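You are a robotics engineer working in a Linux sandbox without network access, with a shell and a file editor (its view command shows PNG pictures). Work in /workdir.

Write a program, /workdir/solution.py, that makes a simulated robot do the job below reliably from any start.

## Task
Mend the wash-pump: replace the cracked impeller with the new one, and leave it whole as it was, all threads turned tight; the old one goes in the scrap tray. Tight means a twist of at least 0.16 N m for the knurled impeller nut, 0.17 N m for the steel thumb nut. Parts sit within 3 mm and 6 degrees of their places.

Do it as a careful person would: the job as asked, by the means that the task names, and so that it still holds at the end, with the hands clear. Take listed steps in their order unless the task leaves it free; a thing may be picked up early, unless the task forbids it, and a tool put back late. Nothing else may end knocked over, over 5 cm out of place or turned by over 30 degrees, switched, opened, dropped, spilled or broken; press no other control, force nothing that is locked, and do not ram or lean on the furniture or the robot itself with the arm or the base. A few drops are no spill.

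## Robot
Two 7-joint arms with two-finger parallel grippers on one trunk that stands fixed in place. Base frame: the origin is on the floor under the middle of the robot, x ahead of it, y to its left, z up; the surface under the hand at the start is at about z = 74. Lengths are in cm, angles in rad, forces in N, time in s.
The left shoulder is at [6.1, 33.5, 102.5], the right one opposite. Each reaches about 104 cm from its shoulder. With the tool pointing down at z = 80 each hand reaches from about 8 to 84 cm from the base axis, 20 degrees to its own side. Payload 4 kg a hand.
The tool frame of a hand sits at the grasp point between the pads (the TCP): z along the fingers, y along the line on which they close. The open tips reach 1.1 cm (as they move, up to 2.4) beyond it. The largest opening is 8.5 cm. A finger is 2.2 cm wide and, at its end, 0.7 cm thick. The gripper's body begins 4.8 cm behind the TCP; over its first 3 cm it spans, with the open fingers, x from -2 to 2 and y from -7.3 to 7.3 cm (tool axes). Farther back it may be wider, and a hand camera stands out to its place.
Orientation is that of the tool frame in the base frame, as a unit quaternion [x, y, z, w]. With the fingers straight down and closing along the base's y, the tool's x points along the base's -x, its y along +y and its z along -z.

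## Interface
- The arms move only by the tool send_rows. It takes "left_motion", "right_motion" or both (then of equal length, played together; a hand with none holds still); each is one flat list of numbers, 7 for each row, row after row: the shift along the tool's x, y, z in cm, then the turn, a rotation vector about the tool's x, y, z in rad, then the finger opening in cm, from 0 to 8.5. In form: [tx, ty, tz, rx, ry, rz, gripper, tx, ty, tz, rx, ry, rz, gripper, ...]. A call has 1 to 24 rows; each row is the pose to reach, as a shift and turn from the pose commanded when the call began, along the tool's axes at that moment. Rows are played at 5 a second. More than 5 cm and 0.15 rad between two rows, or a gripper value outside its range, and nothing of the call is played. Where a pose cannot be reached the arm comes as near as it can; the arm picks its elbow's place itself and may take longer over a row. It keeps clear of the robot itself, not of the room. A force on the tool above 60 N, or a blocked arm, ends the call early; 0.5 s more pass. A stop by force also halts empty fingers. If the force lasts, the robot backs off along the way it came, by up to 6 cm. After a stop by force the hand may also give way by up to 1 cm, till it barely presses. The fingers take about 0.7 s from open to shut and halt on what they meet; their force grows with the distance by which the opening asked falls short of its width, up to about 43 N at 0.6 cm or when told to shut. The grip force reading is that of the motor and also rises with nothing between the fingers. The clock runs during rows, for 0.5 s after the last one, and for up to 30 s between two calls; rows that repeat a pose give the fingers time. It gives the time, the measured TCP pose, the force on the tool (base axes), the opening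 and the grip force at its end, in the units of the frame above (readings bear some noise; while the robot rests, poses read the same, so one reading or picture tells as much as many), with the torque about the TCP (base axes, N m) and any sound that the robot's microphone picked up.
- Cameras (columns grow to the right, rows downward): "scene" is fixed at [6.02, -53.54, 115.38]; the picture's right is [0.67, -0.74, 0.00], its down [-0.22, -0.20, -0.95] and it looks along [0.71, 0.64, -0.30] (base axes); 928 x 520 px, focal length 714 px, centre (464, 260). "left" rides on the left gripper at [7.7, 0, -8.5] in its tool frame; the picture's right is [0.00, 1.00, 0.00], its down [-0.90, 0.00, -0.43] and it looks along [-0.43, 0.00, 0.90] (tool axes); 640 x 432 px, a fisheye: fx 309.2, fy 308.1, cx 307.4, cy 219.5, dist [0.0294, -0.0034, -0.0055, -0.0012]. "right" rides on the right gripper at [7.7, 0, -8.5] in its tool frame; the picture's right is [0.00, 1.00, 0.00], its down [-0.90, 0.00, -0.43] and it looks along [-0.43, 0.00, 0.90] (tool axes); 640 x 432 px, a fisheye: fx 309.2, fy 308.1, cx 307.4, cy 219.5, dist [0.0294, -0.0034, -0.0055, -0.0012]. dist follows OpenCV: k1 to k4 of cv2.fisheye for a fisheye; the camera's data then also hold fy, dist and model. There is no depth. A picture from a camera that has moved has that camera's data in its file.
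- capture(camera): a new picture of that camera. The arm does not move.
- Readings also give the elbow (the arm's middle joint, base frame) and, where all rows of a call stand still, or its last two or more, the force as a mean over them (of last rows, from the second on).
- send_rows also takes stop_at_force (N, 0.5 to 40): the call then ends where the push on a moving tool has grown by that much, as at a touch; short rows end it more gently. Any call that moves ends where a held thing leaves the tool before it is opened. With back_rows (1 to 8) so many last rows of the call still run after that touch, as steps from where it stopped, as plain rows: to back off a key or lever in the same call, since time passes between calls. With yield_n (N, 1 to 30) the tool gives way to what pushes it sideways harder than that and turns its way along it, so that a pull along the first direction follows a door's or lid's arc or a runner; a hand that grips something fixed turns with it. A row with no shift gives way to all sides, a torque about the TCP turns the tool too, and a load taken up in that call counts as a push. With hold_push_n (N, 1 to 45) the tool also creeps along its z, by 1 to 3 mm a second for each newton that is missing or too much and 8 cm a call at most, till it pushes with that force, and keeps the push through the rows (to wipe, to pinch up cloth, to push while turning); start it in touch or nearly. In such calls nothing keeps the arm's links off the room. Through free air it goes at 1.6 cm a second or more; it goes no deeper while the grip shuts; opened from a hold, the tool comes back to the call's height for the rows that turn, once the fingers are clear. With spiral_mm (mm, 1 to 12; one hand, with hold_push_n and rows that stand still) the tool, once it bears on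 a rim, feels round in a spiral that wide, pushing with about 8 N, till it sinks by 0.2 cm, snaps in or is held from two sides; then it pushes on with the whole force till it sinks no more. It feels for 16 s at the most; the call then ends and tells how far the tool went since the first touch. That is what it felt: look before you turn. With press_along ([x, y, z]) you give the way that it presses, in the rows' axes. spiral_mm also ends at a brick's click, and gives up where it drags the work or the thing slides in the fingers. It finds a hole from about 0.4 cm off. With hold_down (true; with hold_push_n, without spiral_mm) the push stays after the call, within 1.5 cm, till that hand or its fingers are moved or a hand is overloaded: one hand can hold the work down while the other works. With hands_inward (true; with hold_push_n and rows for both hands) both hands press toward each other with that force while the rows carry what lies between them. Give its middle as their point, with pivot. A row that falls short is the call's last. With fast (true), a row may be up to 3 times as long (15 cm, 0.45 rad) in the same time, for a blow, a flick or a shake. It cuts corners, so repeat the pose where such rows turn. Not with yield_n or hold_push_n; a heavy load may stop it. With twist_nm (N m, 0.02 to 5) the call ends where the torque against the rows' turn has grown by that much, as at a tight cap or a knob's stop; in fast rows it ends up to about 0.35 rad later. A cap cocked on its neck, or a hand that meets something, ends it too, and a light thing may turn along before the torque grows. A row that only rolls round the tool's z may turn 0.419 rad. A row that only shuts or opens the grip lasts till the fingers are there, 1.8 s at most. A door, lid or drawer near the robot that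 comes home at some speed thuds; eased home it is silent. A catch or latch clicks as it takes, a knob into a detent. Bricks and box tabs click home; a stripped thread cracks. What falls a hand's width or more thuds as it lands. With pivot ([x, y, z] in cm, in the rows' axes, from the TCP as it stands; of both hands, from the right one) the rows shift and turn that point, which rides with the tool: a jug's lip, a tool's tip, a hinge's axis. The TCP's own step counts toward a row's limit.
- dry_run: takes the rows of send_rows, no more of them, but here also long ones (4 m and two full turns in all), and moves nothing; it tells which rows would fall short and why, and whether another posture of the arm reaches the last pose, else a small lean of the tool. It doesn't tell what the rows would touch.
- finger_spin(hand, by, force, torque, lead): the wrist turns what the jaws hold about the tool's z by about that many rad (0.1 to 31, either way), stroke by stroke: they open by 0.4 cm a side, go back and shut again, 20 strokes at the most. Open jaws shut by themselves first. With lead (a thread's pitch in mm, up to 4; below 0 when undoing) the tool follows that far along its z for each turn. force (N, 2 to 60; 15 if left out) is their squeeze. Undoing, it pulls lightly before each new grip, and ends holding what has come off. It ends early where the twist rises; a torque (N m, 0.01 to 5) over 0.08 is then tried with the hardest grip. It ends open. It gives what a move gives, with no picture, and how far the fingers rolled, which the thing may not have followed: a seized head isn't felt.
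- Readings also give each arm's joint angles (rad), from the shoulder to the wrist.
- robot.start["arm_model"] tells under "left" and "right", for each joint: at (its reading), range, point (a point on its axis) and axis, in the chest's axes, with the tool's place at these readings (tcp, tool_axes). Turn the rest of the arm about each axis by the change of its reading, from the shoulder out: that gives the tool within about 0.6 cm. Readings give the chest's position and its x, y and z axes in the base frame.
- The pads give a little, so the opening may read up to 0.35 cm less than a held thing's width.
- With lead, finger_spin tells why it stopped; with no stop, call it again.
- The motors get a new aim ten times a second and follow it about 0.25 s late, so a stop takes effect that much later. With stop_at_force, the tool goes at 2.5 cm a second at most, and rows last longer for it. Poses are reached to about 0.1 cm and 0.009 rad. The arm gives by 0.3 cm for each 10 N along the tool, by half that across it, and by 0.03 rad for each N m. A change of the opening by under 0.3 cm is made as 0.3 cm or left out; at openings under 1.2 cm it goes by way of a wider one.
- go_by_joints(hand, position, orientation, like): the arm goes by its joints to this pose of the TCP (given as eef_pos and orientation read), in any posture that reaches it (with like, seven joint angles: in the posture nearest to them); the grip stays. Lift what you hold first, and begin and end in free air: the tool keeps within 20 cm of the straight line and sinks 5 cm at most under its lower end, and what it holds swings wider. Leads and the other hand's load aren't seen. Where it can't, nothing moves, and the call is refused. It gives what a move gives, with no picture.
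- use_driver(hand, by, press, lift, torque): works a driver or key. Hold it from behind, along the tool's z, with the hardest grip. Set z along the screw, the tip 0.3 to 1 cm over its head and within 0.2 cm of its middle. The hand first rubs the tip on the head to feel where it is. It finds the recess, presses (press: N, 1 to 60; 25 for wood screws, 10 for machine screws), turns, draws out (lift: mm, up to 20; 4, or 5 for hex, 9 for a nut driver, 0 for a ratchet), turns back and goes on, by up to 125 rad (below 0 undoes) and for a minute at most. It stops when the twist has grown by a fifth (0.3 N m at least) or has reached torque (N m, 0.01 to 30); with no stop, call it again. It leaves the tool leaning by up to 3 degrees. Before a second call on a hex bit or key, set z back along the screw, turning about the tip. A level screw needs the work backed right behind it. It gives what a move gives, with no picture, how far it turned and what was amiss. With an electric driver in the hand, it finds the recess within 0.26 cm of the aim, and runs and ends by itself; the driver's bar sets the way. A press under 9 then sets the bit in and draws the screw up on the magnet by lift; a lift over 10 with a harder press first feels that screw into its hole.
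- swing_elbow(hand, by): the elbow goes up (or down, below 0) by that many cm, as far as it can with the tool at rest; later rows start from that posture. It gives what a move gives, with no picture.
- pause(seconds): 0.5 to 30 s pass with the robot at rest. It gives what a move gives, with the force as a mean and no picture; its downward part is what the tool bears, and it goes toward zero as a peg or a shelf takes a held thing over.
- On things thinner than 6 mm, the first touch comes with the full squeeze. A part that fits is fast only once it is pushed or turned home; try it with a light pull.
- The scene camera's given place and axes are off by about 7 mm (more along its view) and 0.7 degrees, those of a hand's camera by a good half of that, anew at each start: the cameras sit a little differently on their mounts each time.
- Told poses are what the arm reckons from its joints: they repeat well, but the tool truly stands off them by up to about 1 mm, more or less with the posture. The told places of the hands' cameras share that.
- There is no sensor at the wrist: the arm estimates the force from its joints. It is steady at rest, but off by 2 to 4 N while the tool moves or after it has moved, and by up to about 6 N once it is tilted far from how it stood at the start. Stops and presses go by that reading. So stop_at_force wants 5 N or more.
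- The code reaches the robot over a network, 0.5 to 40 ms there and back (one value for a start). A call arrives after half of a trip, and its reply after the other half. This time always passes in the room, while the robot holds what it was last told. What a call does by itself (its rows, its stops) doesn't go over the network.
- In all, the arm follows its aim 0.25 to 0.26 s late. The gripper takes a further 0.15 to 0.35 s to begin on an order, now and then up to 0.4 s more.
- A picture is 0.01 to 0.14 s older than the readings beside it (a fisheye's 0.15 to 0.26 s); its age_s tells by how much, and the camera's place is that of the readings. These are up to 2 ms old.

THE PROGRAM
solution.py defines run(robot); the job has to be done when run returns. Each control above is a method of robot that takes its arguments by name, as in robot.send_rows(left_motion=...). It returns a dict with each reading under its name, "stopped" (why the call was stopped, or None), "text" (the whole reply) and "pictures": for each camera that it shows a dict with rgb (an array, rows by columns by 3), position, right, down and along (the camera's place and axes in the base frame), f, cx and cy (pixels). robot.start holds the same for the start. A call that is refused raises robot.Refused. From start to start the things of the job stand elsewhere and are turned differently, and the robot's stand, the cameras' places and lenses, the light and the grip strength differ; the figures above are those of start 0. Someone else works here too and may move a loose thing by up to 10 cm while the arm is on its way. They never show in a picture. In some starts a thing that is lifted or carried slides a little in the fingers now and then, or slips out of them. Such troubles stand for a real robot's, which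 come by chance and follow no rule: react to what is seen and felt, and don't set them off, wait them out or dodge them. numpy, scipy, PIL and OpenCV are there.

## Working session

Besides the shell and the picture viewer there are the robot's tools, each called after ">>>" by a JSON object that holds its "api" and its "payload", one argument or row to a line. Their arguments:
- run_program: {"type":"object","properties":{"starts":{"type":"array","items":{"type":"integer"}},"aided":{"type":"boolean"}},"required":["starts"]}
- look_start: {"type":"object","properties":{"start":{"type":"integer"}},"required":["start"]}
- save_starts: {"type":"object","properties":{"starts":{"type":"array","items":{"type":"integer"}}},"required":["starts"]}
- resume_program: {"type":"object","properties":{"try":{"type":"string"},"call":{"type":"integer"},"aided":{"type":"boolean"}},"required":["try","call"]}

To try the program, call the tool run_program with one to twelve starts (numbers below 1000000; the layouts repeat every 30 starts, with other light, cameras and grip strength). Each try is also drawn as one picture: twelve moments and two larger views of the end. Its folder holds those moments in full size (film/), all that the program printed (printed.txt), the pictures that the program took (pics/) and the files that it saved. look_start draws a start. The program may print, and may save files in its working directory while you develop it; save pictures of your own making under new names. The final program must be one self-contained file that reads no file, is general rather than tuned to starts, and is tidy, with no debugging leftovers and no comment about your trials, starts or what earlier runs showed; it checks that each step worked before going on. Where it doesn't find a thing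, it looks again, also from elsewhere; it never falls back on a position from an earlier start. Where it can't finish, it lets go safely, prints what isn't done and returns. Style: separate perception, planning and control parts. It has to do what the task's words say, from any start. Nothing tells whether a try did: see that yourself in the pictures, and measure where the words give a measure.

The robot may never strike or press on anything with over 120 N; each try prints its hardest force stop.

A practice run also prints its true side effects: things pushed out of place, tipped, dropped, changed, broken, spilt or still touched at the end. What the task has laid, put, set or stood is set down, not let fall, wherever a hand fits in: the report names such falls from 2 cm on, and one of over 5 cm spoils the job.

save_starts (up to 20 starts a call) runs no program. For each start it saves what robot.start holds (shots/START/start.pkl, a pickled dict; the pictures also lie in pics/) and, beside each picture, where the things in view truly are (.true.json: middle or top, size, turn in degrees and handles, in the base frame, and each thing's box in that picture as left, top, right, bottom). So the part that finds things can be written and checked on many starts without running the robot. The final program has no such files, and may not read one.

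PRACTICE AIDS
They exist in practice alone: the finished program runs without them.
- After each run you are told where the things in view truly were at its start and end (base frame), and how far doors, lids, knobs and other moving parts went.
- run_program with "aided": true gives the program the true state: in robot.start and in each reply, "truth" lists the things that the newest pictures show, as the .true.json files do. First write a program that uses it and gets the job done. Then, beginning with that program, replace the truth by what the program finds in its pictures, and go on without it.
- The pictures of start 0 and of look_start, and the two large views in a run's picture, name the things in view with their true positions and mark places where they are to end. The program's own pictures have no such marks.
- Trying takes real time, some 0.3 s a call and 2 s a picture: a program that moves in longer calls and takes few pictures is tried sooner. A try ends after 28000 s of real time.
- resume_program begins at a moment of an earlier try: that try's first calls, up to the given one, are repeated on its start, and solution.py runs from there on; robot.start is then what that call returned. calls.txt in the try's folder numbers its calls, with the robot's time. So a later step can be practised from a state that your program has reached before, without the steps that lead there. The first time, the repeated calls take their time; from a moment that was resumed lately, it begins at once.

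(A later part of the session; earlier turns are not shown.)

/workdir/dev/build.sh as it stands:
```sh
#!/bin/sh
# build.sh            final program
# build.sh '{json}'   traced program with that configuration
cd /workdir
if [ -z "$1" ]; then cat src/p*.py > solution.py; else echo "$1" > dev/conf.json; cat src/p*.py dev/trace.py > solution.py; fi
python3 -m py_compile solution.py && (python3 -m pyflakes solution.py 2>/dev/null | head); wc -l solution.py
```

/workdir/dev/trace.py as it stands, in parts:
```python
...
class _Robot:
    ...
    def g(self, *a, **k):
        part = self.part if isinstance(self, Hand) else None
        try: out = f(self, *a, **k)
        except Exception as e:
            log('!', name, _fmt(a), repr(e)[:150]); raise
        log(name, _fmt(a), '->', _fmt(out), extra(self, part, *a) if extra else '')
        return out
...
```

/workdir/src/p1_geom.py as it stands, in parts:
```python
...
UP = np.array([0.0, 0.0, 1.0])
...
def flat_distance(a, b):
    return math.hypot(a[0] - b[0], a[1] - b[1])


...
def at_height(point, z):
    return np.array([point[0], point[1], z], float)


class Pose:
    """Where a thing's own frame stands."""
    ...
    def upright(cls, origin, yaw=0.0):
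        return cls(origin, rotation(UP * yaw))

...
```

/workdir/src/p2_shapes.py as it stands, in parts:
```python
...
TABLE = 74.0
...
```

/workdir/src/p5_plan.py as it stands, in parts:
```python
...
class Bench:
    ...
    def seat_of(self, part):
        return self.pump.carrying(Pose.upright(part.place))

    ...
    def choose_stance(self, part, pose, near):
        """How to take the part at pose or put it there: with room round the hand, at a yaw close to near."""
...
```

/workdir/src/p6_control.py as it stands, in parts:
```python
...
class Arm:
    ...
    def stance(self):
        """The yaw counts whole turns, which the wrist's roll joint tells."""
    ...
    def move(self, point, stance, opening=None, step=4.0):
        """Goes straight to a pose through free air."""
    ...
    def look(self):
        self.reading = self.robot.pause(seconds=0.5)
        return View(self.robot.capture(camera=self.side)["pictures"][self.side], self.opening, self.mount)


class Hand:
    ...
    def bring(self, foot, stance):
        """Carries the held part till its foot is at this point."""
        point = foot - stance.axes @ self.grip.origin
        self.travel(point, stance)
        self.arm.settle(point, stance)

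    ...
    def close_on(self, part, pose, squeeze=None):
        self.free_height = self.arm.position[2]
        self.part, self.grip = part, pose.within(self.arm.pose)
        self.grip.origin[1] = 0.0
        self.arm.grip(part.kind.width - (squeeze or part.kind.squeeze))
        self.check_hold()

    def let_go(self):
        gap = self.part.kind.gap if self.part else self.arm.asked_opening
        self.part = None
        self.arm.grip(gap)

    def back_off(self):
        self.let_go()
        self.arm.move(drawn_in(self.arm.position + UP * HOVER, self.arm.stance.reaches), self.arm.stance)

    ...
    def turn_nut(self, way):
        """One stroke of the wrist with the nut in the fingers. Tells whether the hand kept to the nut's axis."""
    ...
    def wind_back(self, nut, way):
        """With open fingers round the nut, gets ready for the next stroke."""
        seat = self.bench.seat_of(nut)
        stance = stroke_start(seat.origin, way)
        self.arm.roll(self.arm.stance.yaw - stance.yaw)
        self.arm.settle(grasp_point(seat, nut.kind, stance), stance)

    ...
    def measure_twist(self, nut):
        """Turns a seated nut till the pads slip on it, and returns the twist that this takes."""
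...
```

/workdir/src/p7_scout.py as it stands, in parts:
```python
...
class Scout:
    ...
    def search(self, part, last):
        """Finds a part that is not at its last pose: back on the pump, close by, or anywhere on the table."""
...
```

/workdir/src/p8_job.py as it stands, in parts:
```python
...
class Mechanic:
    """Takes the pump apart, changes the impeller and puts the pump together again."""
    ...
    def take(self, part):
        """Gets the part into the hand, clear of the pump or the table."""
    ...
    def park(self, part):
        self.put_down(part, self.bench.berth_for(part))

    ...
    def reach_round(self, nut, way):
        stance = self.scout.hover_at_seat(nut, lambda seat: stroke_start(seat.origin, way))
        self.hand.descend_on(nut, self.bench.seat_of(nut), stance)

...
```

```bash
cd /workdir; grep "== STEP" runs/017_start4/trace.txt | tr '\n' ';' | sed 's/== STEP//g; s/  */ /g' | cut -c1-1200; echo; grep -n "^ *7[5-9][0-9] \|^ *8[0-1][0-9] " runs/017_start3/rows.txt | sed 's/ q \[[^]]*\]//' | sed -n '4,36p' | cut -c1-175
```

```text
 0 0.0 0 look over the table (0 s); 21 33.8 1 make room for the work (45 s); 55 87.4 2 take off the thumb nut 1 (160 s); 121 224.9 3 take off the thumb nut 2 (447 s); 181 362.7 4 take off the thumb nut 3 (742 s); 254 512.1 5 take off the cover (1016 s); 271 532.8 6 take off the diffuser ring (1045 s); 299 564.9 7 take off the knurled impeller nut (1081 s); 371 700.6 8 take off the thrust collar (1293 s); 392 724.6 9 put the cracked impeller in the scrap tray (1324 s); 414 755.1 10 fit the new impeller (1362 s); 440 785.5 11 fit the thrust collar (1401 s); 464 813.4 12 fit the knurled impeller nut (1438 s); 580 1001.7 13 fit the diffuser ring (1722 s); 622 1053.5 14 fit the cover (1780 s); 649 1080.9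 15 fit the thumb nut 1 (1817 s); 835 1334.5 16 fit the thumb nut 2 (2301 s); 938 1516.8 17 fit the thumb nut 3 (2708 s);1125 1792.2 18 put the pump back in its place (3300 s);1159 1839.2 19 look over the finished pump (3386 s);

703:753 1281.9 send_rows 15 [0.00 0.00 0.10 0.00 0.00 5.40 1.39]  p [64.0, -20.62, 86.89] F [-1.7, -2.4, -0.3] M [0.19, -0.11, 0.05] op 2.48 35.7  
704:754 1283.0 send_rows 1 [0.00 0.00 0.00 0.00 0.00 0.00 3.25]  p [64.13, -20.57, 86.86] F [0.9, -1.7, 0.6] M [0.04, -0.3, -0.11] op 3.25 0.0  
705:755 1286.0 send_rows 8 [0.00 0.00 0.00 -0.00 -0.00 -3.30 3.25]  p [64.08, -20.61, 86.84] F [-0.4, 0.7, -1.8] M [-0.21, -0.2, -0.07] op 3.29 0.1  
706:756 1286.7 send_rows 1 [0.03 -0.08 -0.16 -0.00 0.00 -0.00 3.25]  p [64.01, -20.55, 86.97] F [-2.1, 0.1, -2.7] M [-0.25, -0.36, -0.14] op 3.29 0.1  
707:757 1287.4 send_rows 1 [0.00 0.00 0.00 0.00 0.00 0.10 3.25]  p [63.99, -20.7, 87.01] F [-2.6, -4.2, 0.2] M [-0.01, -0.28, 0.09] op 3.25 0.1  
708:758 1288.2 send_rows 1 [0.00 0.00 0.00 0.00 0.00 0.10 3.25]  p [64.01, -20.57, 87.07] F [0.9, -1.9, -0.7] M [0.0, 0.08, 0.0] op 3.29 0.0  
709:759 1288.9 send_rows 1 [0.00 0.00 0.00 0.00 0.00 0.10 3.25]  p [64.02, -20.55, 87.04] F [-0.2, -3.7, -2.7] M [0.16, -0.2, -0.13] op 3.25 0.0  
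710:760 1289.7 send_rows 1 [0.00 0.00 0.00 0.00 0.00 0.10 3.25]  p [63.97, -20.6, 87.05] F [1.6, -4.2, 0.0] M [0.28, 0.16, 0.04] op 3.29 0.1  
711:761 1290.4 send_rows 1 [0.00 0.00 0.00 0.00 0.00 0.10 3.25]  p [63.96, -20.54, 87.05] F [1.1, -3.8, 0.3] M [0.07, 0.12, -0.05] op 3.29 0.0  
712:762 1291.1 send_rows 1 [0.00 0.00 0.00 0.00 0.00 0.10 3.25]  p [63.94, -20.58, 87.04] F [-1.0, -3.5, 0.6] M [0.07, -0.2, -0.03] op 3.29 0.0  
713:763 1291.9 send_rows 1 [0.00 0.00 0.00 0.00 0.00 0.10 3.25]  p [63.99, -20.51, 87.04] F [-0.7, -2.1, 1.4] M [0.01, -0.2, -0.14] op 3.29 0.1  
714:764 1292.6 send_rows 1 [0.00 0.00 0.00 0.00 0.00 0.10 3.25]  p [63.98, -20.56, 86.99] F [1.5, -1.6, -1.1] M [-0.07, -0.17, -0.1] op 3.25 0.0  
715:765 1293.3 send_rows 1 [0.00 0.00 0.00 0.00 0.00 0.10 3.25]  p [63.99, -20.47, 87.01] F [-0.1, -2.0, -0.9] M [0.23, -0.29, -0.06] op 3.29 0.1  
716:766 1294.1 send_rows 1 [0.00 0.00 0.00 0.00 0.00 0.10 3.25]  p [63.97, -20.47, 86.99] F [1.0, -0.9, 0.2] M [0.1, 0.02, -0.06] op 3.29 0.1  
717:767 1294.8 send_rows 1 [0.00 0.00 0.00 0.00 0.00 0.10 3.25]  p [64.0, -20.49, 86.98] F [0.3, -0.7, -1.2] M [0.11, 0.02, -0.22] op 3.29 0.1  
718:768 1295.6 send_rows 1 [0.00 0.00 0.00 0.00 0.00 0.10 3.25]  p [63.99, -20.46, 87.02] F [0.7, -0.1, 0.3] M [0.08, 0.04, -0.11] op 3.29 0.0  
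719:769 1297.3 send_rows 3 [0.00 0.00 0.00 -0.00 -0.00 -1.19 3.25]  p [63.98, -20.59, 86.98] F [-1.0, -0.8, -1.2] M [0.0, -0.11, -0.03] op 3.29 0.2  
720:770 1298.0 send_rows 1 [0.06 0.02 -0.02 0.00 0.01 -0.01 3.25]  p [64.03, -20.54, 86.99] F [-1.3, -2.1, -1.1] M [0.07, -0.27, -0.04] op 3.29 0.1  
721:771 1299.3 send_rows 1 [0.00 0.00 0.00 0.00 0.00 0.00 1.39]  p [64.16, -20.49, 87.09] F [-0.9, -0.8, -1.5] M [0.0, -0.64, -0.07] op 2.48 35.6  
722:772 1300.1 send_rows 1 [0.00 0.00 0.00 0.00 0.00 0.10 1.39]  p [64.18, -20.49, 87.08] F [0.5, -1.8, 1.2] M [-0.18, -0.51, 0.18] op 2.48 35.7  
723:773 1300.8 send_rows 1 [0.00 0.00 0.00 0.00 0.00 0.10 1.39]  p [64.22, -20.53, 87.08] F [3.4, -1.9, -0.2] M [0.0, 0.01, 0.08] op 2.48 35.3  
724:774 1301.5 send_rows 1 [0.00 0.00 0.00 0.00 0.00 0.10 1.39]  p [64.25, -20.53, 87.08] F [2.1, -2.1, -0.4] M [-0.02, -0.37, 0.07] op 2.48 35.3  
725:775 1302.3 send_rows 1 [0.00 0.00 0.00 0.00 0.00 0.10 1.39]  p [64.21, -20.59, 87.07] F [2.7, -3.1, -1.7] M [0.1, -0.08, 0.0] op 2.42 33.7  
726:776 1303.0 send_rows 1 [0.00 0.00 0.00 0.00 0.00 0.10 1.39]  p [64.21, -20.6, 87.06] F [1.7, -2.2, 0.0] M [-0.24, -0.24, 0.2] op 2.42 32.8  
727:777 1303.8 send_rows 1 [0.00 0.00 0.00 0.00 0.00 0.10 1.39]  p [64.24, -20.6, 87.06] F [3.9, -3.0, 0.1] M [-0.03, -0.23, 0.18] op 2.45 34.5  
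728:778 1304.5 send_rows 1 [0.00 0.00 0.00 0.00 0.00 0.10 1.39]  p [64.19, -20.65, 87.06] F [2.6, -5.5, 0.6] M [0.25, -0.16, 0.23] op 2.48 35.8  
729:779 1305.2 send_rows 1 [0.00 0.00 0.00 0.00 0.00 0.10 1.39]  p [64.16, -20.67, 87.05] F [2.5, -4.4, -0.9] M [0.15, 0.01, 0.22] op 2.48 35.8  
730:780 1306.1 send_rows 1 [0.00 0.00 0.00 0.00 0.00 0.10 1.39]  p [64.18, -20.68, 87.05] F [1.0, -2.7, -2.0] M [-0.28, -0.15, 0.11] op 2.48 35.8  
731:781 1306.8 send_rows 1 [0.00 0.00 0.00 0.00 0.00 0.10 1.39]  p [64.18, -20.68, 87.05] F [0.3, -1.9, 0.9] M [-0.41, -0.01, -0.12] op 2.45 35.5  
732:782 1307.6 send_rows 1 [0.00 0.00 0.00 0.00 0.00 0.10 1.39]  p [64.15, -20.69, 87.05] F [-0.5, -4.7, -0.3] M [-0.08, -0.29, -0.14] op 2.42 32.9  
733:783 1308.4 send_rows 1 [0.00 0.00 0.00 0.00 0.00 0.10 1.39]  p [64.12, -20.69, 87.05] F [-2.8, -5.6, -1.1] M [0.26, -0.59, 0.24] op 2.42 33.4  
734:784 1310.0 send_rows 1 [0.00 0.00 0.00 0.00 0.00 0.00 3.25]  p [64.12, -20.69, 87.05] F [-2.6, -1.4, -1.2] M [0.3, -0.39, -0.07] op 3.33 0.0  
735:785 1310.7 send_rows 1 [0.00 0.00 0.00 0.00 0.00 0.00 3.25]  p [64.12, -20.69, 87.05] F [-2.6, -1.4, -1.2] M [0.29, -0.39, -0.07] op 3.33 0.0  
```

```bash
cd /workdir; grep "== STEP" runs/017_start3/trace.txt | sed -n 1,4p; grep "study_pump\|put_down" runs/017_start3/trace.txt | cut -c1-110 | head -12; cat > dev/q_twist.py <<'EOF'
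import dataclasses
def _truth_of(name, near):
    c=[t for t in _S['truth'] if t.get('name')==name and 'centre' in t]
    return min(c,key=lambda t: flat_distance(t['centre'],near)) if c else None
def _probe(m, nut):
    global HARD_SQUEEZE
    hand,arm,b=m.hand,m.arm,m.bench; kind=nut.kind
    m.reach_round(nut,1)
    for depth,sq in ((2.8,1.1),(2.8,2.0),(2.55,2.0),(2.3,2.0)):
        nut.kind=dataclasses.replace(kind,grip=depth); HARD_SQUEEZE=sq; nut.turns=0
        hand.wind_back(nut,1); hand.close_on(nut,b.seat_of(nut),sq); gf=arm.reading['right_grip_force']; hand.turn_nut(1); hand.let_go()
        y=_truth_of('steel thumb nut',arm.position)['yaw']
        tw=[hand.measure_twist(nut) for _ in range(2)]
        print(depth,sq,'gf',gf,'yaw',y,_truth_of('steel thumb nut',arm.position)['yaw'],_truth_of('wash pump motor',arm.position) and _truth_of('wash pump motor',arm.position)['yaw'],np.round(tw,3))
    nut.kind=kind; nut.turns=0; hand.back_off()
    HARD_SQUEEZE=2.0
    m.take(nut); m.park(nut)
    spot=b.berths[b.cover]
    for h in (4,8,12,12,12,16,16):
        m.take(nut); st=b.choose_stance(nut,Pose.upright(spot),arm.stance.yaw)
        hand.bring(spot+UP*h,st); hand.let_go(); arm.move(at_height(arm.position,92),arm.stance); arm.look()
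        t=_truth_of('steel thumb nut',spot); print('drop',h,np.round(np.array(t['centre'])-spot,1),t.get('tilt'))
        if t.get('tilt',0) not in (0,1,179,180): break
        nut.pose=Pose.upright(at_height(t['centre'],TABLE))
Mechanic.take_off=_probe
EOF
dev/build.sh '{"last":2,"state":"/workdir/runs/017_start3/state_02.pkl","probe":"/workdir/dev/q_twist.py"}'
```

```text
   0    0.0 == STEP 0 look over the table (0 s)
  21   33.4 == STEP 1 make room for the work (40 s)
  51   85.4 == STEP 2 take off the thumb nut 1 (169 s)
 129  245.1 == STEP 3 take off the thumb nut 2 (518 s)
  21   33.4 study_pump  -> None P[66.00 -23.72 74.98] -120.7/7.1 true [65.4, -23.6, 80.8] -32/7 mount [-0.169 
  51   85.4 study_pump  -> None P[61.05 -15.56 74.00] -118.3/0.0 true [61.1, -15.8, 80.0] -29/0 mount [-0.080 
 129  245.1 put_down thumb nut 1 [70.00 -6.80 74.00] -> None 
 206  400.1 put_down thumb nut 2 [64.80 -3.60 74.00] -> None 
 279  543.5 put_down thumb nut 3 [59.60 -3.20 74.00] -> None 
 298  566.9 put_down cover [56.80 -31.60 74.00] -> None 
 328  603.2 put_down diffuser ring [72.80 -20.00 74.00] -> None 
 395  739.5 put_down knurled impeller nut [54.80 -4.40 74.00] -> None 
 416  765.4 put_down thrust collar [72.80 -11.20 74.00] -> None 
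1859 solution.py
```

>>> {"api": "resume_program", "payload": {
  "try": "017_start3",
  "call": 51,
  "aided": true
}}

```text
start 3: the program ran to its end; ended at 560 s after 397 calls; force stops 0; side effects: none; picture: runs/018_start3/film.png
truly, at the start (base frame, cm): wash pump motor middle [65.4, -23.6, 80.8], turned -32.0 degrees; diffuser ring middle [65.1, -23.4, 83.4], turned -32.0 degrees; pump cover middle [64.9, -23.0, 87.0], turned -32.0 degrees; steel thumb nut middle [67.9, -18.3, 85.7], turned -32.0 degrees; steel thumb nut middle [59.1, -23.1, 85.1], turned -32.0 degrees; steel thumb nut middle [67.6, -28.4, 86.3], turned -32.0 degrees; scrap top [70.2, 6.9, 74.4], turned 53.0 degrees; scrap tray middle [70.2, 6.9, 75.4], turned 53.0 degrees
truly, at the end (base frame, cm): wash pump motor middle [61.0, -15.5, 80.0], turned -31.0 degrees; new impeller middle [68.2, -29.1, 74.9], turned -68.0 degrees; diffuser ring middle [60.9, -15.3, 82.6], turned -31.0 degrees; pump cover middle [61.1, -15.2, 86.2], turned -30.0 degrees; knurled impeller nut middle [61.0, -15.5, 85.1], turned -31.0 degrees; steel thumb nut middle [64.0, -10.5, 84.9], turned -15.0 degrees; steel thumb nut middle [55.2, -15.3, 84.9], turned -14.0 degrees; steel thumb nut middle [63.8, -20.5, 84.8], turned 126.0 degrees; scrap top [70.2, 6.9, 74.4], turned 53.0 degrees
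2.8 1.1 gf 35.2 yaw -123.0 -126.0 -29.0 [0.233 0.221]
2.8 2.0 gf 36.0 yaw -127.0 -130.0 -29.0 [0.249 0.234]
2.55 2.0 gf 35.5 yaw -142.0 -143.0 -29.0 [0.225 0.203]
2.3 2.0 gf 36.0 yaw 126.0 122.0 -31.0 [0.279 0.344]
Trying again (thumb nut 1: stopped in row 1 (right hand): the held thing left the tool; the commanded pose is now the measured one).
Stopped: the thumb nut 1 is not to be found.
Not done: take off the thumb nut 1.
```

```bash
cd /workdir; grep -v " pic \|fit \|mean_twist" runs/018_start3/trace.txt | cut -c1-200 | tail -36 | sed 's/P\[[^]]*\] [-0-9.]*\/[0-9.]* //'; n=$(grep -n "left the tool" runs/018_start3/rows.txt | head -1 | cut -d: -f1); sed -n "$((n-4)),$((n+1))p" runs/018_start3/rows.txt | sed 's/ M \[[^]]*\]//; s/ q \[[^]]*\]//' | cut -c1-220
```

```text
 290  322.7 close_on thumb nut 1 2.000 -> None p[63.99, -20.51, 86.55] F[-2.9, 0.6, -1.1] op 2.45 36.0 turns -0.86 true [63.9, -20.7, 84.8] 139/0
 303  333.0 measure_twist thumb nut 1 -> 0.279 p[64.12, -20.52, 86.5] F[-1.1, -0.4, -1.2] op 3.25 0.0 turns -0.86 true [63.9, -20.7, 84.8] 123/0
 321  348.9 close_on thumb nut 1 2.000 -> None p[63.94, -20.57, 86.55] F[-3.2, -1.4, -0.9] op 2.42 35.7 turns -0.86 true [63.9, -20.7, 84.8] 134/0
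 334  359.2 measure_twist thumb nut 1 -> 0.344 p[64.05, -20.57, 86.53] F[-1.4, -0.3, -0.2] op 3.25 0.1 turns -0.86 true [63.8, -20.5, 84.8] 122/0
 336  360.9 back_off  -> None p[64.0, -20.55, 91.15] F[0.3, -1.1, -1.0] op 3.25 0.1 
 341  367.1 track_pump  -> True true [61.0, -15.5, 80.0] -31/0
 341  367.1 hover_at_seat thumb nut 1  -> S(-5.43 0.00) 
 348  375.0 close_on thumb nut 1 2.000 -> None p[63.77, -20.49, 86.97] F[1.5, -2.3, 1.0] op 2.42 35.5 turns 0.00 true [63.8, -20.5, 84.8] 122/0
 349  380.8 turn_nut -1 -> True p[63.7, -20.52, 86.99] F[-2.2, -3.2, -2.1] op 2.48 35.4 turns 0.86 true [63.8, -20.5, 84.8] 123/0
 354  389.6 close_on thumb nut 1 None -> None p[63.74, -20.4, 87.01] F[-3.9, 2.5, 1.0] op 2.42 21.2 turns 0.86 true [63.8, -20.5, 84.8] 123/0
 355  395.5 turn_nut -1 -> True p[63.78, -20.5, 87.1] F[-0.1, -2.3, 0.0] op 2.48 24.2 turns 1.72 true [63.8, -20.5, 84.8] 123/0
 359  404.7 close_on thumb nut 1 None -> None p[63.74, -20.41, 87.21] F[-2.0, 0.0, -0.6] op 2.42 20.4 turns 1.72 true [63.8, -20.5, 84.8] 123/0
 360  409.8 turn_nut -1 -> True p[63.75, -20.49, 87.23] F[-2.6, -0.9, 0.6] op 2.48 23.5 turns 2.58 true [63.8, -20.5, 84.8] 124/0
 363  417.4 close_on thumb nut 1 None -> None p[63.7, -20.36, 87.21] F[-4.0, -1.9, -1.8] op 2.42 20.6 turns 2.58 true [63.8, -20.5, 84.8] 124/0
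 364  422.6 turn_nut -1 -> True p[63.75, -20.48, 87.2] F[-0.7, 1.0, -1.0] op 2.48 23.9 turns 3.44 true [63.8, -20.5, 84.8] 124/0
 370  432.6 close_on thumb nut 1 None -> None p[63.69, -20.41, 87.33] F[-1.3, 0.6, -1.1] op 2.42 20.8 turns 3.44 true [63.8, -20.5, 84.8] 124/0
 371  437.7 turn_nut -1 -> True p[63.61, -20.48, 87.35] F[1.1, 2.1, -0.2] op 2.48 23.2 turns 4.30 true [63.8, -20.5, 84.8] 124/0
 375  445.8 close_on thumb nut 1 None -> None p[63.72, -20.4, 87.42] F[-3.9, -0.6, 0.5] op 2.42 20.4 turns 4.30 true [63.8, -20.5, 84.8] 124/0
 376  450.9 turn_nut -1 -> True p[63.78, -20.5, 87.48] F[-1.6, -0.7, -0.2] op 2.48 22.7 turns 5.15 true [63.8, -20.5, 84.8] 125/0
 383  461.4 close_on thumb nut 1 None -> None p[63.74, -20.34, 87.46] F[-1.3, 4.0, -0.9] op 2.42 21.0 turns 5.15 true [63.8, -20.5, 84.8] 125/0
 384  466.4 turn_nut -1 -> True p[63.8, -20.48, 87.55] F[-0.5, 0.1, -0.2] op 2.48 23.2 turns 6.01 true [63.8, -20.5, 84.8] 125/0
 391  477.1 close_on thumb nut 1 None -> None p[63.78, -20.3, 87.53] F[-0.1, 0.4, -0.6] op 2.45 20.7 turns 6.01 true [63.8, -20.5, 84.8] 125/0
 392  482.3 turn_nut -1 -> True p[63.78, -20.47, 87.58] F[-2.4, -1.4, -0.1] op 2.48 22.8 turns 6.87 true [63.8, -20.5, 84.8] 126/0
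 394  483.8 pulls_free  -> False p[63.78, -20.47, 87.58] F[-2.3, -2.3, 0.2] op 2.48 21.8 turns 6.87 true [63.8, -20.5, 84.8] 126/0
 401  494.5 close_on thumb nut 1 None -> None p[63.72, -20.38, 87.52] F[-2.9, 0.3, -0.2] op 2.45 20.9 turns 6.87 true [63.8, -20.5, 84.8] 126/0
 402  499.6 turn_nut -1 -> True p[63.78, -20.5, 87.64] F[-1.4, -1.1, 0.2] op 2.48 22.7 turns 7.73 true [63.8, -20.5, 84.8] 126/0
 403  500.6 ! pulls_free  Mishap('stopped in row 1 (right hand): the held thing left the tool; the commanded pose is now the measured one')
 405  502.7 back_off  -> None p[63.79, -20.35, 92.49] F[0.0, -1.0, -0.8] op 3.25 0.1 turns 7.73 true [63.8, -20.5, 84.8] 126/0
 417  516.5   calibrate 0.686
 417  516.5 study_pump  -> None true [61.0, -15.5, 80.0] -31/0 mount [-0.153 0.161 0.238 0.002 0.005 0.005]
 417  516.5 sees_on_pump thumb nut 1  -> False None true [55.2, -15.3, 84.9] -14/0
 429  531.0 find_on_table thumb nut 1  18.000 -> False None true [63.8, -20.5, 84.8] 126/0
 447  554.7 find_on_table thumb nut 1  45.000 -> False None true [63.8, -20.5, 84.8] 126/0
 447  554.7 ! search thumb nut 1 Failure('the thumb nut 1 is not to be found')
 447  554.7 ! recover thumb nut 1 Failure('the thumb nut 1 is not to be found')
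 448  559.6 == END (1351 s)
399 492.6 send_rows 1 [0.02 0.07 -0.10 0.00 -0.01 -0.01 3.25]  p [63.72, -20.41, 87.67] F [-0.1, -0.7, -0.4] op 3.29 0.0  
400 493.4 send_rows 1 [-0.03 -0.03 0.07 -0.00 0.00 0.00 3.25]  p [63.73, -20.4, 87.52] F [-0.4, -0.3, -0.4] op 3.29 0.1  
401 494.5 send_rows 1 [0.00 0.00 0.00 0.00 0.00 0.00 1.87]  p [63.72, -20.38, 87.52] F [-2.9, 0.3, -0.2] op 2.45 20.9  
402 499.6 send_rows 14 [0.00 0.00 0.00 -0.00 -0.00 -5.40 1.87]  p [63.78, -20.5, 87.64] F [-1.4, -1.1, 0.2] op 2.48 22.7  
403 500.6 send_rows 1 [0.00 0.00 -0.38 0.00 0.00 0.00 1.87]  p [63.82, -20.36, 87.94] F [0.7, 0.3, -1.0] op 1.75 0.0 stopped in row 1 (right hand): the held thing left the tool; the comma 
404 501.7 send_rows 1 [0.00 0.00 0.00 0.00 0.00 0.00 3.25]  p [63.82, -20.38, 87.95] F [0.6, 0.5, -0.9] op 3.25 0.2  
```

```bash
cd /workdir; grep "close_on\|turn_nut\|measure_twist\|mean_twist" runs/018_start3/trace.txt | head -42 | sed 's/P\[[^]]*\] [-0-9.]*\/[0-9.]* //; s/thumb nut 1//; s/-> None//; s/turns [-0-9.]* //' | cut -c1-150 | grep -v "op 3.[23][0-9] 0.[0-9] $"; awk '$1>=256 && $1<=303' runs/018_start3/rows.txt | grep " 0.49\]" | sed 's/ q \[[^]]*\]//' | cut -c1-160
```

```text
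  63   97.4 close_on  1.100  p[63.99, -20.61, 87.0] F[-0.2, -1.6, 1.5] op 2.45 35.2 true [64.1, -20.7, 84.9] -29/0
  64  103.0 turn_nut 1 -> True p[63.95, -20.64, 86.91] F[-1.2, -1.4, -0.2] op 2.45 35.0 true [64.1, -20.7, 84.9] -123/0
  84  122.0 close_on  1.100  p[64.1, -20.64, 87.08] F[2.3, -0.4, -0.5] op 2.34 33.8 true [64.1, -20.7, 84.9] -123/0
  96  130.9 mean_twist  -> 0.255 p[63.99, -20.65, 87.04] F[-0.6, -3.7, -1.0] op 2.45 34.6 true [64.1, -20.7, 84.9] -124/0
  97  132.1 measure_twist  -> 0.233 p[64.04, -20.55, 87.06] F[-2.1, -1.2, -1.2] op 3.33 0.1 true [64.1, -20.7, 84.9] -124/0
 114  147.1 close_on  1.100  p[64.08, -20.68, 86.99] F[0.3, -2.0, -0.5] op 2.42 31.5 true [64.1, -20.7, 84.9] -124/0
 126  156.0 mean_twist  -> 0.247 p[64.05, -20.67, 86.95] F[-2.1, -1.4, -0.3] op 2.45 33.0 true [64.1, -20.7, 84.9] -126/0
 127  157.2 measure_twist  -> 0.221 p[64.05, -20.67, 86.95] F[-2.1, -1.2, -0.5] op 3.25 0.0 true [64.1, -20.7, 84.9] -126/0
 130  163.2 close_on  2.000  p[64.04, -20.7, 87.04] F[-3.9, -2.0, -0.6] op 2.48 36.0 true [64.1, -20.7, 84.9] -125/0
 131  168.3 turn_nut 1 -> True p[64.0, -20.58, 87.01] F[-3.4, -2.3, 2.0] op 2.42 35.8 true [64.1, -20.7, 84.9] -127/0
 151  187.1 close_on  2.000  p[64.08, -20.61, 86.96] F[1.4, -1.8, -1.5] op 2.45 35.3 true [64.1, -20.7, 84.9] -126/0
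 163  196.2 mean_twist  -> 0.275 p[64.04, -20.66, 86.92] F[-0.4, -3.1, -0.2] op 2.48 35.9 true [64.1, -20.7, 84.9] -128/0
 164  197.3 measure_twist  -> 0.249 p[64.03, -20.49, 86.93] F[-1.4, -1.8, -0.2] op 3.25 0.2 true [64.1, -20.7, 84.9] -128/0
 185  215.2 close_on  2.000  p[64.13, -20.64, 87.07] F[1.3, -0.6, -1.1] op 2.45 35.8 true [64.1, -20.7, 84.9] -128/0
 197  224.5 mean_twist  -> 0.276 p[64.06, -20.69, 87.06] F[-1.3, -5.4, 0.0] op 2.48 35.2 true [64.1, -20.7, 84.9] -130/0
 198  225.6 measure_twist  -> 0.234 p[64.13, -20.59, 87.07] F[0.6, -1.3, 1.1] op 3.29 0.1 true [64.1, -20.7, 84.9] -130/0
 202  232.0 close_on  2.000  p[64.02, -20.73, 86.77] F[-1.3, -3.2, 0.9] op 2.48 35.5 true [64.1, -20.7, 84.9] -130/0
 203  237.2 turn_nut 1 -> True p[63.91, -20.7, 86.57] F[-3.5, -2.8, -0.1] op 2.48 35.9 true [64.1, -20.7, 84.8] -142/0
 224  256.8 close_on  2.000  p[64.08, -20.64, 86.74] F[1.0, 0.7, -0.1] op 2.48 36.3 true [64.1, -20.8, 84.9] -141/0
 236  265.6 mean_twist  -> 0.280 p[64.02, -20.66, 86.73] F[0.8, -5.2, -0.3] op 2.48 35.5 true [64.1, -20.7, 84.9] -142/0
 237  266.6 measure_twist  -> 0.225 p[63.97, -20.55, 86.73] F[-0.1, -2.0, -0.6] op 3.29 0.0 true [64.1, -20.7, 84.9] -142/0
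 253  280.7 close_on  2.000  p[64.11, -20.61, 86.79] F[0.0, -0.8, -0.2] op 2.48 35.8 true [64.1, -20.7, 84.9] -142/0
 265  289.8 mean_twist  -> 0.245 p[64.02, -20.66, 86.77] F[-1.1, -2.0, -1.0] op 2.48 35.9 true [64.1, -20.7, 84.9] -143/0
 266  291.0 measure_twist  -> 0.203 p[64.09, -20.52, 86.8] F[-1.2, -1.4, -2.4] op 3.29 0.0 true [64.1, -20.7, 84.9] -143/0
 270  297.4 close_on  2.000  p[64.05, -20.73, 86.53] F[-2.2, -3.4, -1.2] op 2.42 36.0 true [64.1, -20.7, 84.9] -143/0
 271  302.6 turn_nut 1 -> False p[63.78, -20.56, 86.54] F[-9.5, -2.9, 3.0] op 2.42 35.6 true [64.0, -20.6, 84.8] 124/0
 290  322.7 close_on  2.000  p[63.99, -20.51, 86.55] F[-2.9, 0.6, -1.1] op 2.45 36.0 true [63.9, -20.7, 84.8] 139/0
 302  331.8 mean_twist  -> 0.419 p[64.08, -20.62, 86.51] F[-4.4, -1.9, 0.0] op 2.48 35.6 true [63.9, -20.7, 84.8] 123/0
 303  333.0 measure_twist  -> 0.279 p[64.12, -20.52, 86.5] F[-1.1, -0.4, -1.2] op 3.25 0.0 true [63.9, -20.7, 84.8] 123/0
 321  348.9 close_on  2.000  p[63.94, -20.57, 86.55] F[-3.2, -1.4, -0.9] op 2.42 35.7 true [63.9, -20.7, 84.8] 134/0
 333  358.1 mean_twist  -> 0.455 p[64.01, -20.52, 86.52] F[-4.2, 0.7, 0.6] op 2.48 35.9 true [63.8, -20.5, 84.8] 121/0
 334  359.2 measure_twist  -> 0.344 p[64.05, -20.57, 86.53] F[-1.4, -0.3, -0.2] op 3.25 0.1 true [63.8, -20.5, 84.8] 122/0
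 348  375.0 close_on  2.000  p[63.77, -20.49, 86.97] F[1.5, -2.3, 1.0] op 2.42 35.5 true [63.8, -20.5, 84.8] 122/0
 349  380.8 turn_nut -1 -> True p[63.7, -20.52, 86.99] F[-2.2, -3.2, -2.1] op 2.48 35.4 true [63.8, -20.5, 84.8] 123/0
256 283.0 send_rows 1 [0.00 0.00 0.00 0.00 0.00 0.10 0.49]  p [64.13, -20.63, 86.79] F [0.4, -2.6, -0.2] M [0.11, -0.35, 0.02] op 2.42 35.5  
257 283.7 send_rows 1 [0.00 0.00 0.00 0.00 0.00 0.10 0.49]  p [64.1, -20.66, 86.79] F [0.6, -2.2, -0.3] M [0.24, -0.12, 0.31] op 2.42 35.5  
258 284.4 send_rows 1 [0.00 0.00 0.00 0.00 0.00 0.10 0.49]  p [64.14, -20.64, 86.79] F [3.6, -0.8, -1.2] M [0.05, -0.13, 0.41] op 2.45 35.6  
259 285.2 send_rows 1 [0.00 0.00 0.00 0.00 0.00 0.10 0.49]  p [64.12, -20.67, 86.76] F [1.3, -2.0, -1.0] M [-0.14, -0.1, 0.29] op 2.48 36.0  
260 285.9 send_rows 1 [0.00 0.00 0.00 0.00 0.00 0.10 0.49]  p [64.16, -20.67, 86.77] F [2.4, -2.5, -0.1] M [-0.01, 0.05, 0.29] op 2.48 35.9  
261 286.7 send_rows 1 [0.00 0.00 0.00 0.00 0.00 0.10 0.49]  p [64.17, -20.67, 86.76] F [0.6, -3.4, -1.5] M [0.13, -0.14, 0.13] op 2.48 36.3  
262 287.4 send_rows 1 [0.00 0.00 0.00 0.00 0.00 0.10 0.49]  p [64.15, -20.67, 86.77] F [0.3, -3.3, 0.9] M [0.19, -0.19, -0.07] op 2.45 35.8  
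263 288.1 send_rows 1 [0.00 0.00 0.00 0.00 0.00 0.10 0.49]  p [64.13, -20.68, 86.77] F [1.5, -3.5, -0.5] M [0.06, 0.1, 0.21] op 2.34 35.5  
264 288.9 send_rows 1 [0.00 0.00 0.00 0.00 0.00 0.10 0.49]  p [64.1, -20.68, 86.76] F [1.9, -1.8, -0.8] M [-0.12, 0.09, 0.62] op 2.45 35.7  
265 289.8 send_rows 1 [0.00 0.00 0.00 0.00 0.00 0.10 0.49]  p [64.02, -20.66, 86.77] F [-1.1, -2.0, -1.0] M [-0.31, -0.04, 0.29] op 2.48 35.9  
270 297.4 send_rows 1 [0.00 0.00 0.00 0.00 0.00 0.00 0.49]  p [64.05, -20.73, 86.53] F [-2.2, -3.4, -1.2] M [0.06, -0.17, 0.12] op 2.42 36.0  
271 302.6 send_rows 15 [0.00 0.00 0.10 0.00 0.00 5.40 0.49]  p [63.78, -20.56, 86.54] F [-9.5, -2.9, 3.0] M [0.19, -0.14, 0.37] op 2.42 35.6  
290 322.7 send_rows 1 [0.00 0.00 0.00 0.00 0.00 0.00 0.49]  p [63.99, -20.51, 86.55] F [-2.9, 0.6, -1.1] M [0.12, -0.04, 0.23] op 2.45 36.0  
291 323.4 send_rows 1 [0.00 0.00 0.00 0.00 0.00 0.10 0.49]  p [63.96, -20.54, 86.53] F [-4.5, -3.2, -0.3] M [0.87, -0.32, 0.82] op 2.48 35.9  
292 324.3 send_rows 1 [0.00 0.00 0.00 0.00 0.00 0.10 0.49]  p [63.94, -20.63, 86.54] F [-4.0, -2.1, 3.2] M [0.64, 0.1, 0.47] op 2.48 36.1  
293 325.1 send_rows 1 [0.00 0.00 0.00 0.00 0.00 0.10 0.49]  p [63.86, -20.66, 86.54] F [-5.9, -1.9, 1.2] M [0.15, 0.43, 0.28] op 2.48 35.7  
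294 325.8 send_rows 1 [0.00 0.00 0.00 0.00 0.00 0.10 0.49]  p [63.9, -20.61, 86.51] F [-7.4, -1.7, -1.2] M [0.21, -0.12, 0.13] op 2.45 36.1  
295 326.6 send_rows 1 [0.00 0.00 0.00 0.00 0.00 0.10 0.49]  p [63.9, -20.61, 86.52] F [-5.0, 0.3, 1.9] M [0.1, -0.01, 0.25] op 2.42 35.6  
296 327.4 send_rows 1 [0.00 0.00 0.00 0.00 0.00 0.10 0.49]  p [63.87, -20.63, 86.52] F [-7.2, -2.7, 1.3] M [0.4, -0.18, 0.79] op 2.34 36.2  
297 328.1 send_rows 1 [0.00 0.00 0.00 0.00 0.00 0.10 0.49]  p [63.86, -20.65, 86.53] F [-10.0, -2.5, -0.2] M [0.58, -0.27, 0.65] op 2.42 36.2  
298 328.9 send_rows 1 [0.00 0.00 0.00 0.00 0.00 0.10 0.49]  p [63.86, -20.64, 86.53] F [-7.6, -4.1, 2.4] M [0.78, -0.02, 0.65] op 2.42 35.1  
299 329.6 send_rows 1 [0.00 0.00 0.00 0.00 0.00 0.10 0.49]  p [63.91, -20.61, 86.53] F [-6.1, -0.8, -0.4] M [0.35, -0.29, 0.63] op 2.45 35.5  
300 330.4 send_rows 1 [0.00 0.00 0.00 0.00 0.00 0.10 0.49]  p [64.01, -20.58, 86.52] F [-3.9, 0.2, 0.5] M [-0.01, -0.03, 0.32] op 2.48 35.7  
301 331.1 send_rows 1 [0.00 0.00 0.00 0.00 0.00 0.10 0.49]  p [64.08, -20.6, 86.51] F [-4.1, -1.7, -1.1] M [0.35, -0.11, 0.22] op 2.48 35.3  
302 331.8 send_rows 1 [0.00 0.00 0.00 0.00 0.00 0.10 0.49]  p [64.08, -20.62, 86.51] F [-4.4, -1.9, 0.0] M [0.27, -0.14, 0.22] op 2.48 35.6  
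```

```bash
cd /workdir; python3 - <<'EOF'
import re,glob,numpy as np
for run in sorted(glob.glob('runs/01[67]_*')):
    L=[l for l in open(run+'/trace.txt') if 'mean_twist' in l or 'measure_twist' in l]
    d={}
    for i in range(0,len(L)-2,3):
        a=float(L[i].split('->')[1].split()[0]); b=float(L[i+1].split('->')[1].split()[0])
        gf=float(re.search(r'op \S+ (\S+)',L[i+1]).group(1)); z=float(re.search(r'p\[.*?, .*?, (.*?)\]',L[i+1]).group(1))
        name=re.search(r'measure_twist (\w+ \w+ \w+)',L[i+2]).group(1)
        d.setdefault(name[0]+name[-1],[]).append((a,b,gf,z))
    if d: print(run[5:],' | '.join('%s n%d base %.2f grip %.2f d %.2f gf %.0f'%(k,len(v),*np.mean(v,0)[:2],np.mean(v,0)[1]-np.mean(v,0)[0],np.mean(v,0)[2]) for k,v in d.items() if len(v)<8))
EOF
```

```text
016_start1 kt n2 base 0.05 grip 0.29 d 0.24 gf 25 | t1 n2 base 0.07 grip 0.23 d 0.16 gf 26 | t2 n2 base 0.05 grip 0.23 d 0.18 gf 26 | t3 n2 base 0.02 grip 0.23 d 0.21 gf 25
016_start19 kt n1 base -0.13 grip 0.07 d 0.19 gf 35 | t1 n2 base -0.09 grip 0.15 d 0.24 gf 40 | t2 n2 base -0.08 grip 0.17 d 0.24 gf 40
017_start16 kt n1 base -0.02 grip 0.24 d 0.26 gf 37 | t1 n3 base 0.02 grip 0.19 d 0.17 gf 36 | t2 n2 base -0.01 grip 0.18 d 0.19 gf 36 | t3 n4 base 0.02 grip 0.17 d 0.15 gf 36
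017_start2 kt n1 base 0.03 grip 0.37 d 0.34 gf 36 | t1 n4 base 0.07 grip 0.26 d 0.18 gf 36 | t2 n2 base 0.09 grip 0.29 d 0.19 gf 35 | t3 n1 base 0.12 grip 0.35 d 0.23 gf 36
017_start25 kt n1 base 0.04 grip 0.37 d 0.33 gf 37 | t1 n1 base 0.06 grip 0.27 d 0.22 gf 36 | t2 n1 base 0.10 grip 0.31 d 0.21 gf 37 | t3 n4 base 0.12 grip 0.31 d 0.19 gf 37
017_start26 kt n1 base -0.02 grip 0.25 d 0.27 gf 42 | t1 n3 base -0.04 grip 0.18 d 0.21 gf 42 | t2 n1 base -0.03 grip 0.18 d 0.21 gf 42 | t3 n1 base 0.02 grip 0.23 d 0.21 gf 44
017_start3 kt n1 base -0.05 grip 0.19 d 0.24 gf 36 | t1 n4 base -0.04 grip 0.13 d 0.17 gf 35
017_start4 kt n1 base 0.04 grip 0.26 d 0.22 gf 40 | t1 n3 base 0.03 grip 0.24 d 0.21 gf 40 | t2 n1 base 0.05 grip 0.27 d 0.22 gf 40 | t3 n3 base 0.07 grip 0.26 d 0.18 gf 41
017_start7 kt n1 base -0.04 grip 0.24 d 0.28 gf 35 | t1 n3 base 0.00 grip 0.18 d 0.18 gf 34 | t2 n1 base -0.07 grip 0.17 d 0.23 gf 34 | t3 n2 base -0.03 grip 0.17 d 0.20 gf 36
```

```bash
cd /workdir; cat > dev/t_cam.py <<'EOF'
import re,glob,numpy as np
def seqs():
    for run in sorted(glob.glob('/workdir/runs/017_*')):
        rows={}
        for l in open(run+'/rows.txt'):
            m=re.search(r' M \[(.*?)\] op (\S+) (\S+)',l); rows[int(l.split()[0])]=(float(m.group(1).split(',')[2]),float(m.group(2)),float(m.group(3)))
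        L=[l for l in open(run+'/trace.txt') if 'mean_twist' in l or 'measure_twist' in l]
        for i in range(0,len(L)-2,3):
            a,b=int(L[i].split()[0]),int(L[i+1].split()[0])
            yield run[-8:],'k' if 'knurl' in L[i+2] else 't',np.array([rows[c] for c in range(a-11,a+1)]),np.array([rows[c] for c in range(b-12,b+1)])
if __name__=='__main__':
  for kind in 'tk':
    S=[s for s in seqs() if s[1]==kind]
    base=np.array([s[2][1:,0]-s[2][1:,0].mean() for s in S]); g=np.array([s[3][2:,0]-s[3][2:,0].mean() for s in S])
    print(kind,len(S),'sd base %.3f grip %.3f'%(base.std(),g.std()),'mean',np.mean([s[3][2:,0].mean()-s[2][1:,0].mean() for s in S]).round(3),'sd of d',np.std([s[3][2:,0].mean()-s[2][1:,0].mean() for s in S]).round(3))
    print(' autocorr base',[round(float((base[:,k:]*base[:,:-k]).mean()/base.var()),2) for k in range(1,9)]); print(' autocorr grip',[round(float((g[:,k:]*g[:,:-k]).mean()/g.var()),2) for k in range(1,9)])
    op=np.array([s[3][2:,1]-s[3][2:,1].mean() for s in S]); print(' autocorr op',[round(float((op[:,k:]*op[:,:-k]).mean()/op.var()),2) for k in range(1,9)])
    d=np.concatenate([np.diff(s[3][:,1])[1:] for s in S]); t=np.concatenate([s[3][2:,0]-s[2][1:,0].mean() for s in S]); o=np.concatenate([s[3][2:,1]-s[3][:,1].max() for s in S])
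    for name,sel in (('rising',d>0.01),('falling',d<-0.01),('flat top',(abs(d)<0.01)&(o>-0.02)),('flat low',(abs(d)<0.01)&(o<=-0.02))): print('  ',name,sel.sum(),t[sel].mean().round(3),t[sel].std().round(3))
    print('  by index',np.array([s[3][:,0]-s[2][1:,0].mean() for s in S]).mean(0).round(2))
EOF
python3 dev/t_cam.py
```

```text
t 44 sd base 0.063 grip 0.137 mean 0.19 sd of d 0.039
 autocorr base [-0.05, -0.13, -0.1, -0.1, -0.15, -0.01, -0.08, -0.24]
 autocorr grip [0.3, -0.28, -0.52, -0.48, -0.14, 0.34, 0.48, -0.03]
 autocorr op [0.4, -0.36, -0.68, -0.62, -0.09, 0.61, 0.73, 0.05]
   rising 148 0.307 0.094
   falling 127 0.055 0.117
   flat top 170 0.166 0.096
   flat low 39 0.291 0.104
  by index [-0.01  0.21  0.21  0.19  0.18  0.19  0.17  0.17  0.22  0.22  0.18  0.18
  0.17]
k 7 sd base 0.058 grip 0.132 mean 0.277 sd of d 0.042
 autocorr base [-0.14, -0.24, 0.16, -0.17, -0.07, -0.24, 0.06, -0.05]
 autocorr grip [0.28, -0.3, -0.49, -0.49, -0.08, 0.56, 0.41, -0.25]
 autocorr op [0.48, -0.31, -0.84, -0.66, 0.09, 0.72, 0.61, -0.1]
   rising 32 0.364 0.116
   falling 31 0.18 0.104
   flat top 10 0.254 0.096
   flat low 4 0.391 0.101
  by index [0.01 0.26 0.23 0.29 0.28 0.23 0.28 0.26 0.32 0.31 0.3  0.28 0.27]
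```

```bash
cd /workdir; echo B; grep -n "sees_standing" runs/017_start0/trace.txt | grep fit | awk '{print $2,$7}' | tr '\n' ';'; echo; grep "STEP 12" -A14 runs/017_start0/trace.txt | cut -c1-170 | grep -v " pic " | head -8; echo E; grep -B6 -A3 "does not get there" runs/017_start16/trace.txt | cut -c1-190 | head -12; echo F; grep -B9 "sees_slide  -> True" runs/017_start25/trace.txt | cut -c1-190 | grep -v " pic "; echo; for r in runs/017_*; do grep -B1 "sees_standing [a-z]" $r/trace.txt | grep -v "^--" | paste - - | grep "fit sees" | awk '{n=$14; if(n=="thumb")n="thumb"; print n,$6}'; done | sort | awk '{a[$1]=a[$1]" "$2} END{for(k in a) print k,a[k]}' | cut -c1-200; grep -h "sees_in_tray\|track_tray score" runs/017_*/trace.txt | cut -c13-70 | tr '\n' ';'
```

```text
B
144 0.72;213 0.68;284 0.75;301 0.79;323 0.74;387 0.55;408 0.60;439 0.71;462 0.61;485 0.48;502 0.49;519 0.48;536 0.47;555 0.49;572 0.49;589 0.48;606 0.50;625 0.48;642 0.53;659 0.47;676 0.50;695 0.50;712 0.48;729 0.48;746 0.49;765 0.47;782 0.48;799 0.51;816 0.46;835 0.46;852 0.48;869 0.52;886 0.48;
 481  862.3 == STEP 12 fit the knurled impeller nut (1556 s)
 485  866.1   fit sees_standing score 0.48 moved [0.01 -0.02 0.00] 0.0
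 498  883.6 find_on_table knurled impeller nut  P[68.83 -29.61 74.00] -165.2/0.0 18.000 -> True P[68.90 -29.65 74.00] -165.2/0.0 true [68.8, -29.7, 74.6] -76/0
 498  883.6 search knurled impeller nut P[68.83 -29.61 74.00] -165.2/0.0 -> None P[68.90 -29.65 74.00] -165.2/0.0 true [68.8, -29.7, 74.6] -76/0
 498  883.6 sees_standing knurled impeller nut -> False P[68.90 -29.65 74.00] -165.2/0.0 true [68.8, -29.7, 74.6] -76/0
 502  890.6   fit sees_standing score 0.49 moved [-0.05 0.03 0.00] 0.0
E
F
 744 1208.7   fit sees_standing score 0.77 moved [-0.00 0.00 0.00] 0.0
 744 1208.7 sees_standing thumb nut 1 -> True P[56.68 -19.55 74.00] -111.6/0.0 true [56.7, -19.6, 74.7] -41/0
 744 1208.7 hover_over thumb nut 1 -> S(-4.57 0.00) 
 746 1212.8 close_on thumb nut 1 P[56.68 -19.55 74.00] -111.6/0.0 -> None p[56.64, -19.54, 76.78] F[1.0, -0.8, 1.4] op 2.36 19.0 turns 6.88 true [56.6, -19.6, 74.7] -45/1
 747 1214.1 lift 0.900 -> None p[56.65, -19.58, 77.75] F[0.6, 0.0, 0.7] op 2.36 18.8 turns 6.88 true [56.7, -19.6, 75.7] -45/1
 747 1214.1 fitting_stance thumb nut 1 P[56.67 -19.59 74.97] -111.6/0.0 S(-4.56 0.01) -> S(0.05 0.00) 
 755 1227.9   fit sees_slide score 0.65 moved [-0.21 0.07 0.00] 0.0
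 755 1227.9 sees_slide  -> True 

0.00]  1006.7 1026.9 1031.2 1049.2 1053.5 1066.5 1084.4 1089.5 1115.4 1120.1 1129.6 1136.1 1142.3 1208.7 1242.4 1435.5 1480.8 1522.9 1600.0 1617.3 1621.3 224.9 233.2 237.3 245.1 246.0 252.8 273.6 280.
sees_standing  0.55 0.56 0.58 0.59 0.59 0.59 0.61 0.62 0.63 0.64 0.64 0.65 0.67 0.68 0.68 0.68 0.68 0.69 0.70 0.70 0.70 0.70 0.71 0.72 0.73 0.73 0.74 0.75 0.75 0.75 0.75 0.75 0.75 0.75 0.76 0.77 0.78 
search  0.02 0.46 0.46 0.47 0.47 0.47 0.48 0.48 0.48 0.48 0.48 0.48 0.48 0.48 0.48 0.49 0.49 0.49 0.49 0.50 0.50 0.50 0.51 0.52 0.53 0.53
  fit track_tray score 0.72 moved [0.08 0.04 0.00] -0.7;sees_in_tray cracked impeller -> True ;  fit track_tray score 0.55 moved [0.05 -0.21 0.00] -0.1;sees_in_tray cracked impeller -> True ;  fit track_tray score 0.66 moved [-0.01 -0.23 0.00] 0.1;sees_in_tray cracked impeller -> True ;  fit track_tray score 0.69 moved [-0.02 -0.48 0.00] -0.4;sees_in_tray cracked impeller -> True ;  fit track_tray score 0.64 moved [-0.11 -0.18 0.00] -0.2;sees_in_tray cracked impeller -> True ;  fit track_tray score 0.27 moved [0.07 -0.11 0.00] -0.6;  fit track_tray score 0.63 moved [0.01 0.04 0.00] -0.0;sees_in_tray cracked impeller -> True ;  fit track_tray score 0.71 moved [-0.00 -0.11 0.00] -0.2;sees_in_tray cracked impeller -> True ;  fit track_tray score 0.58 moved [0.06 -0.08 0.00] 1.1;sees_in_tray cracked impeller -> True ;
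```

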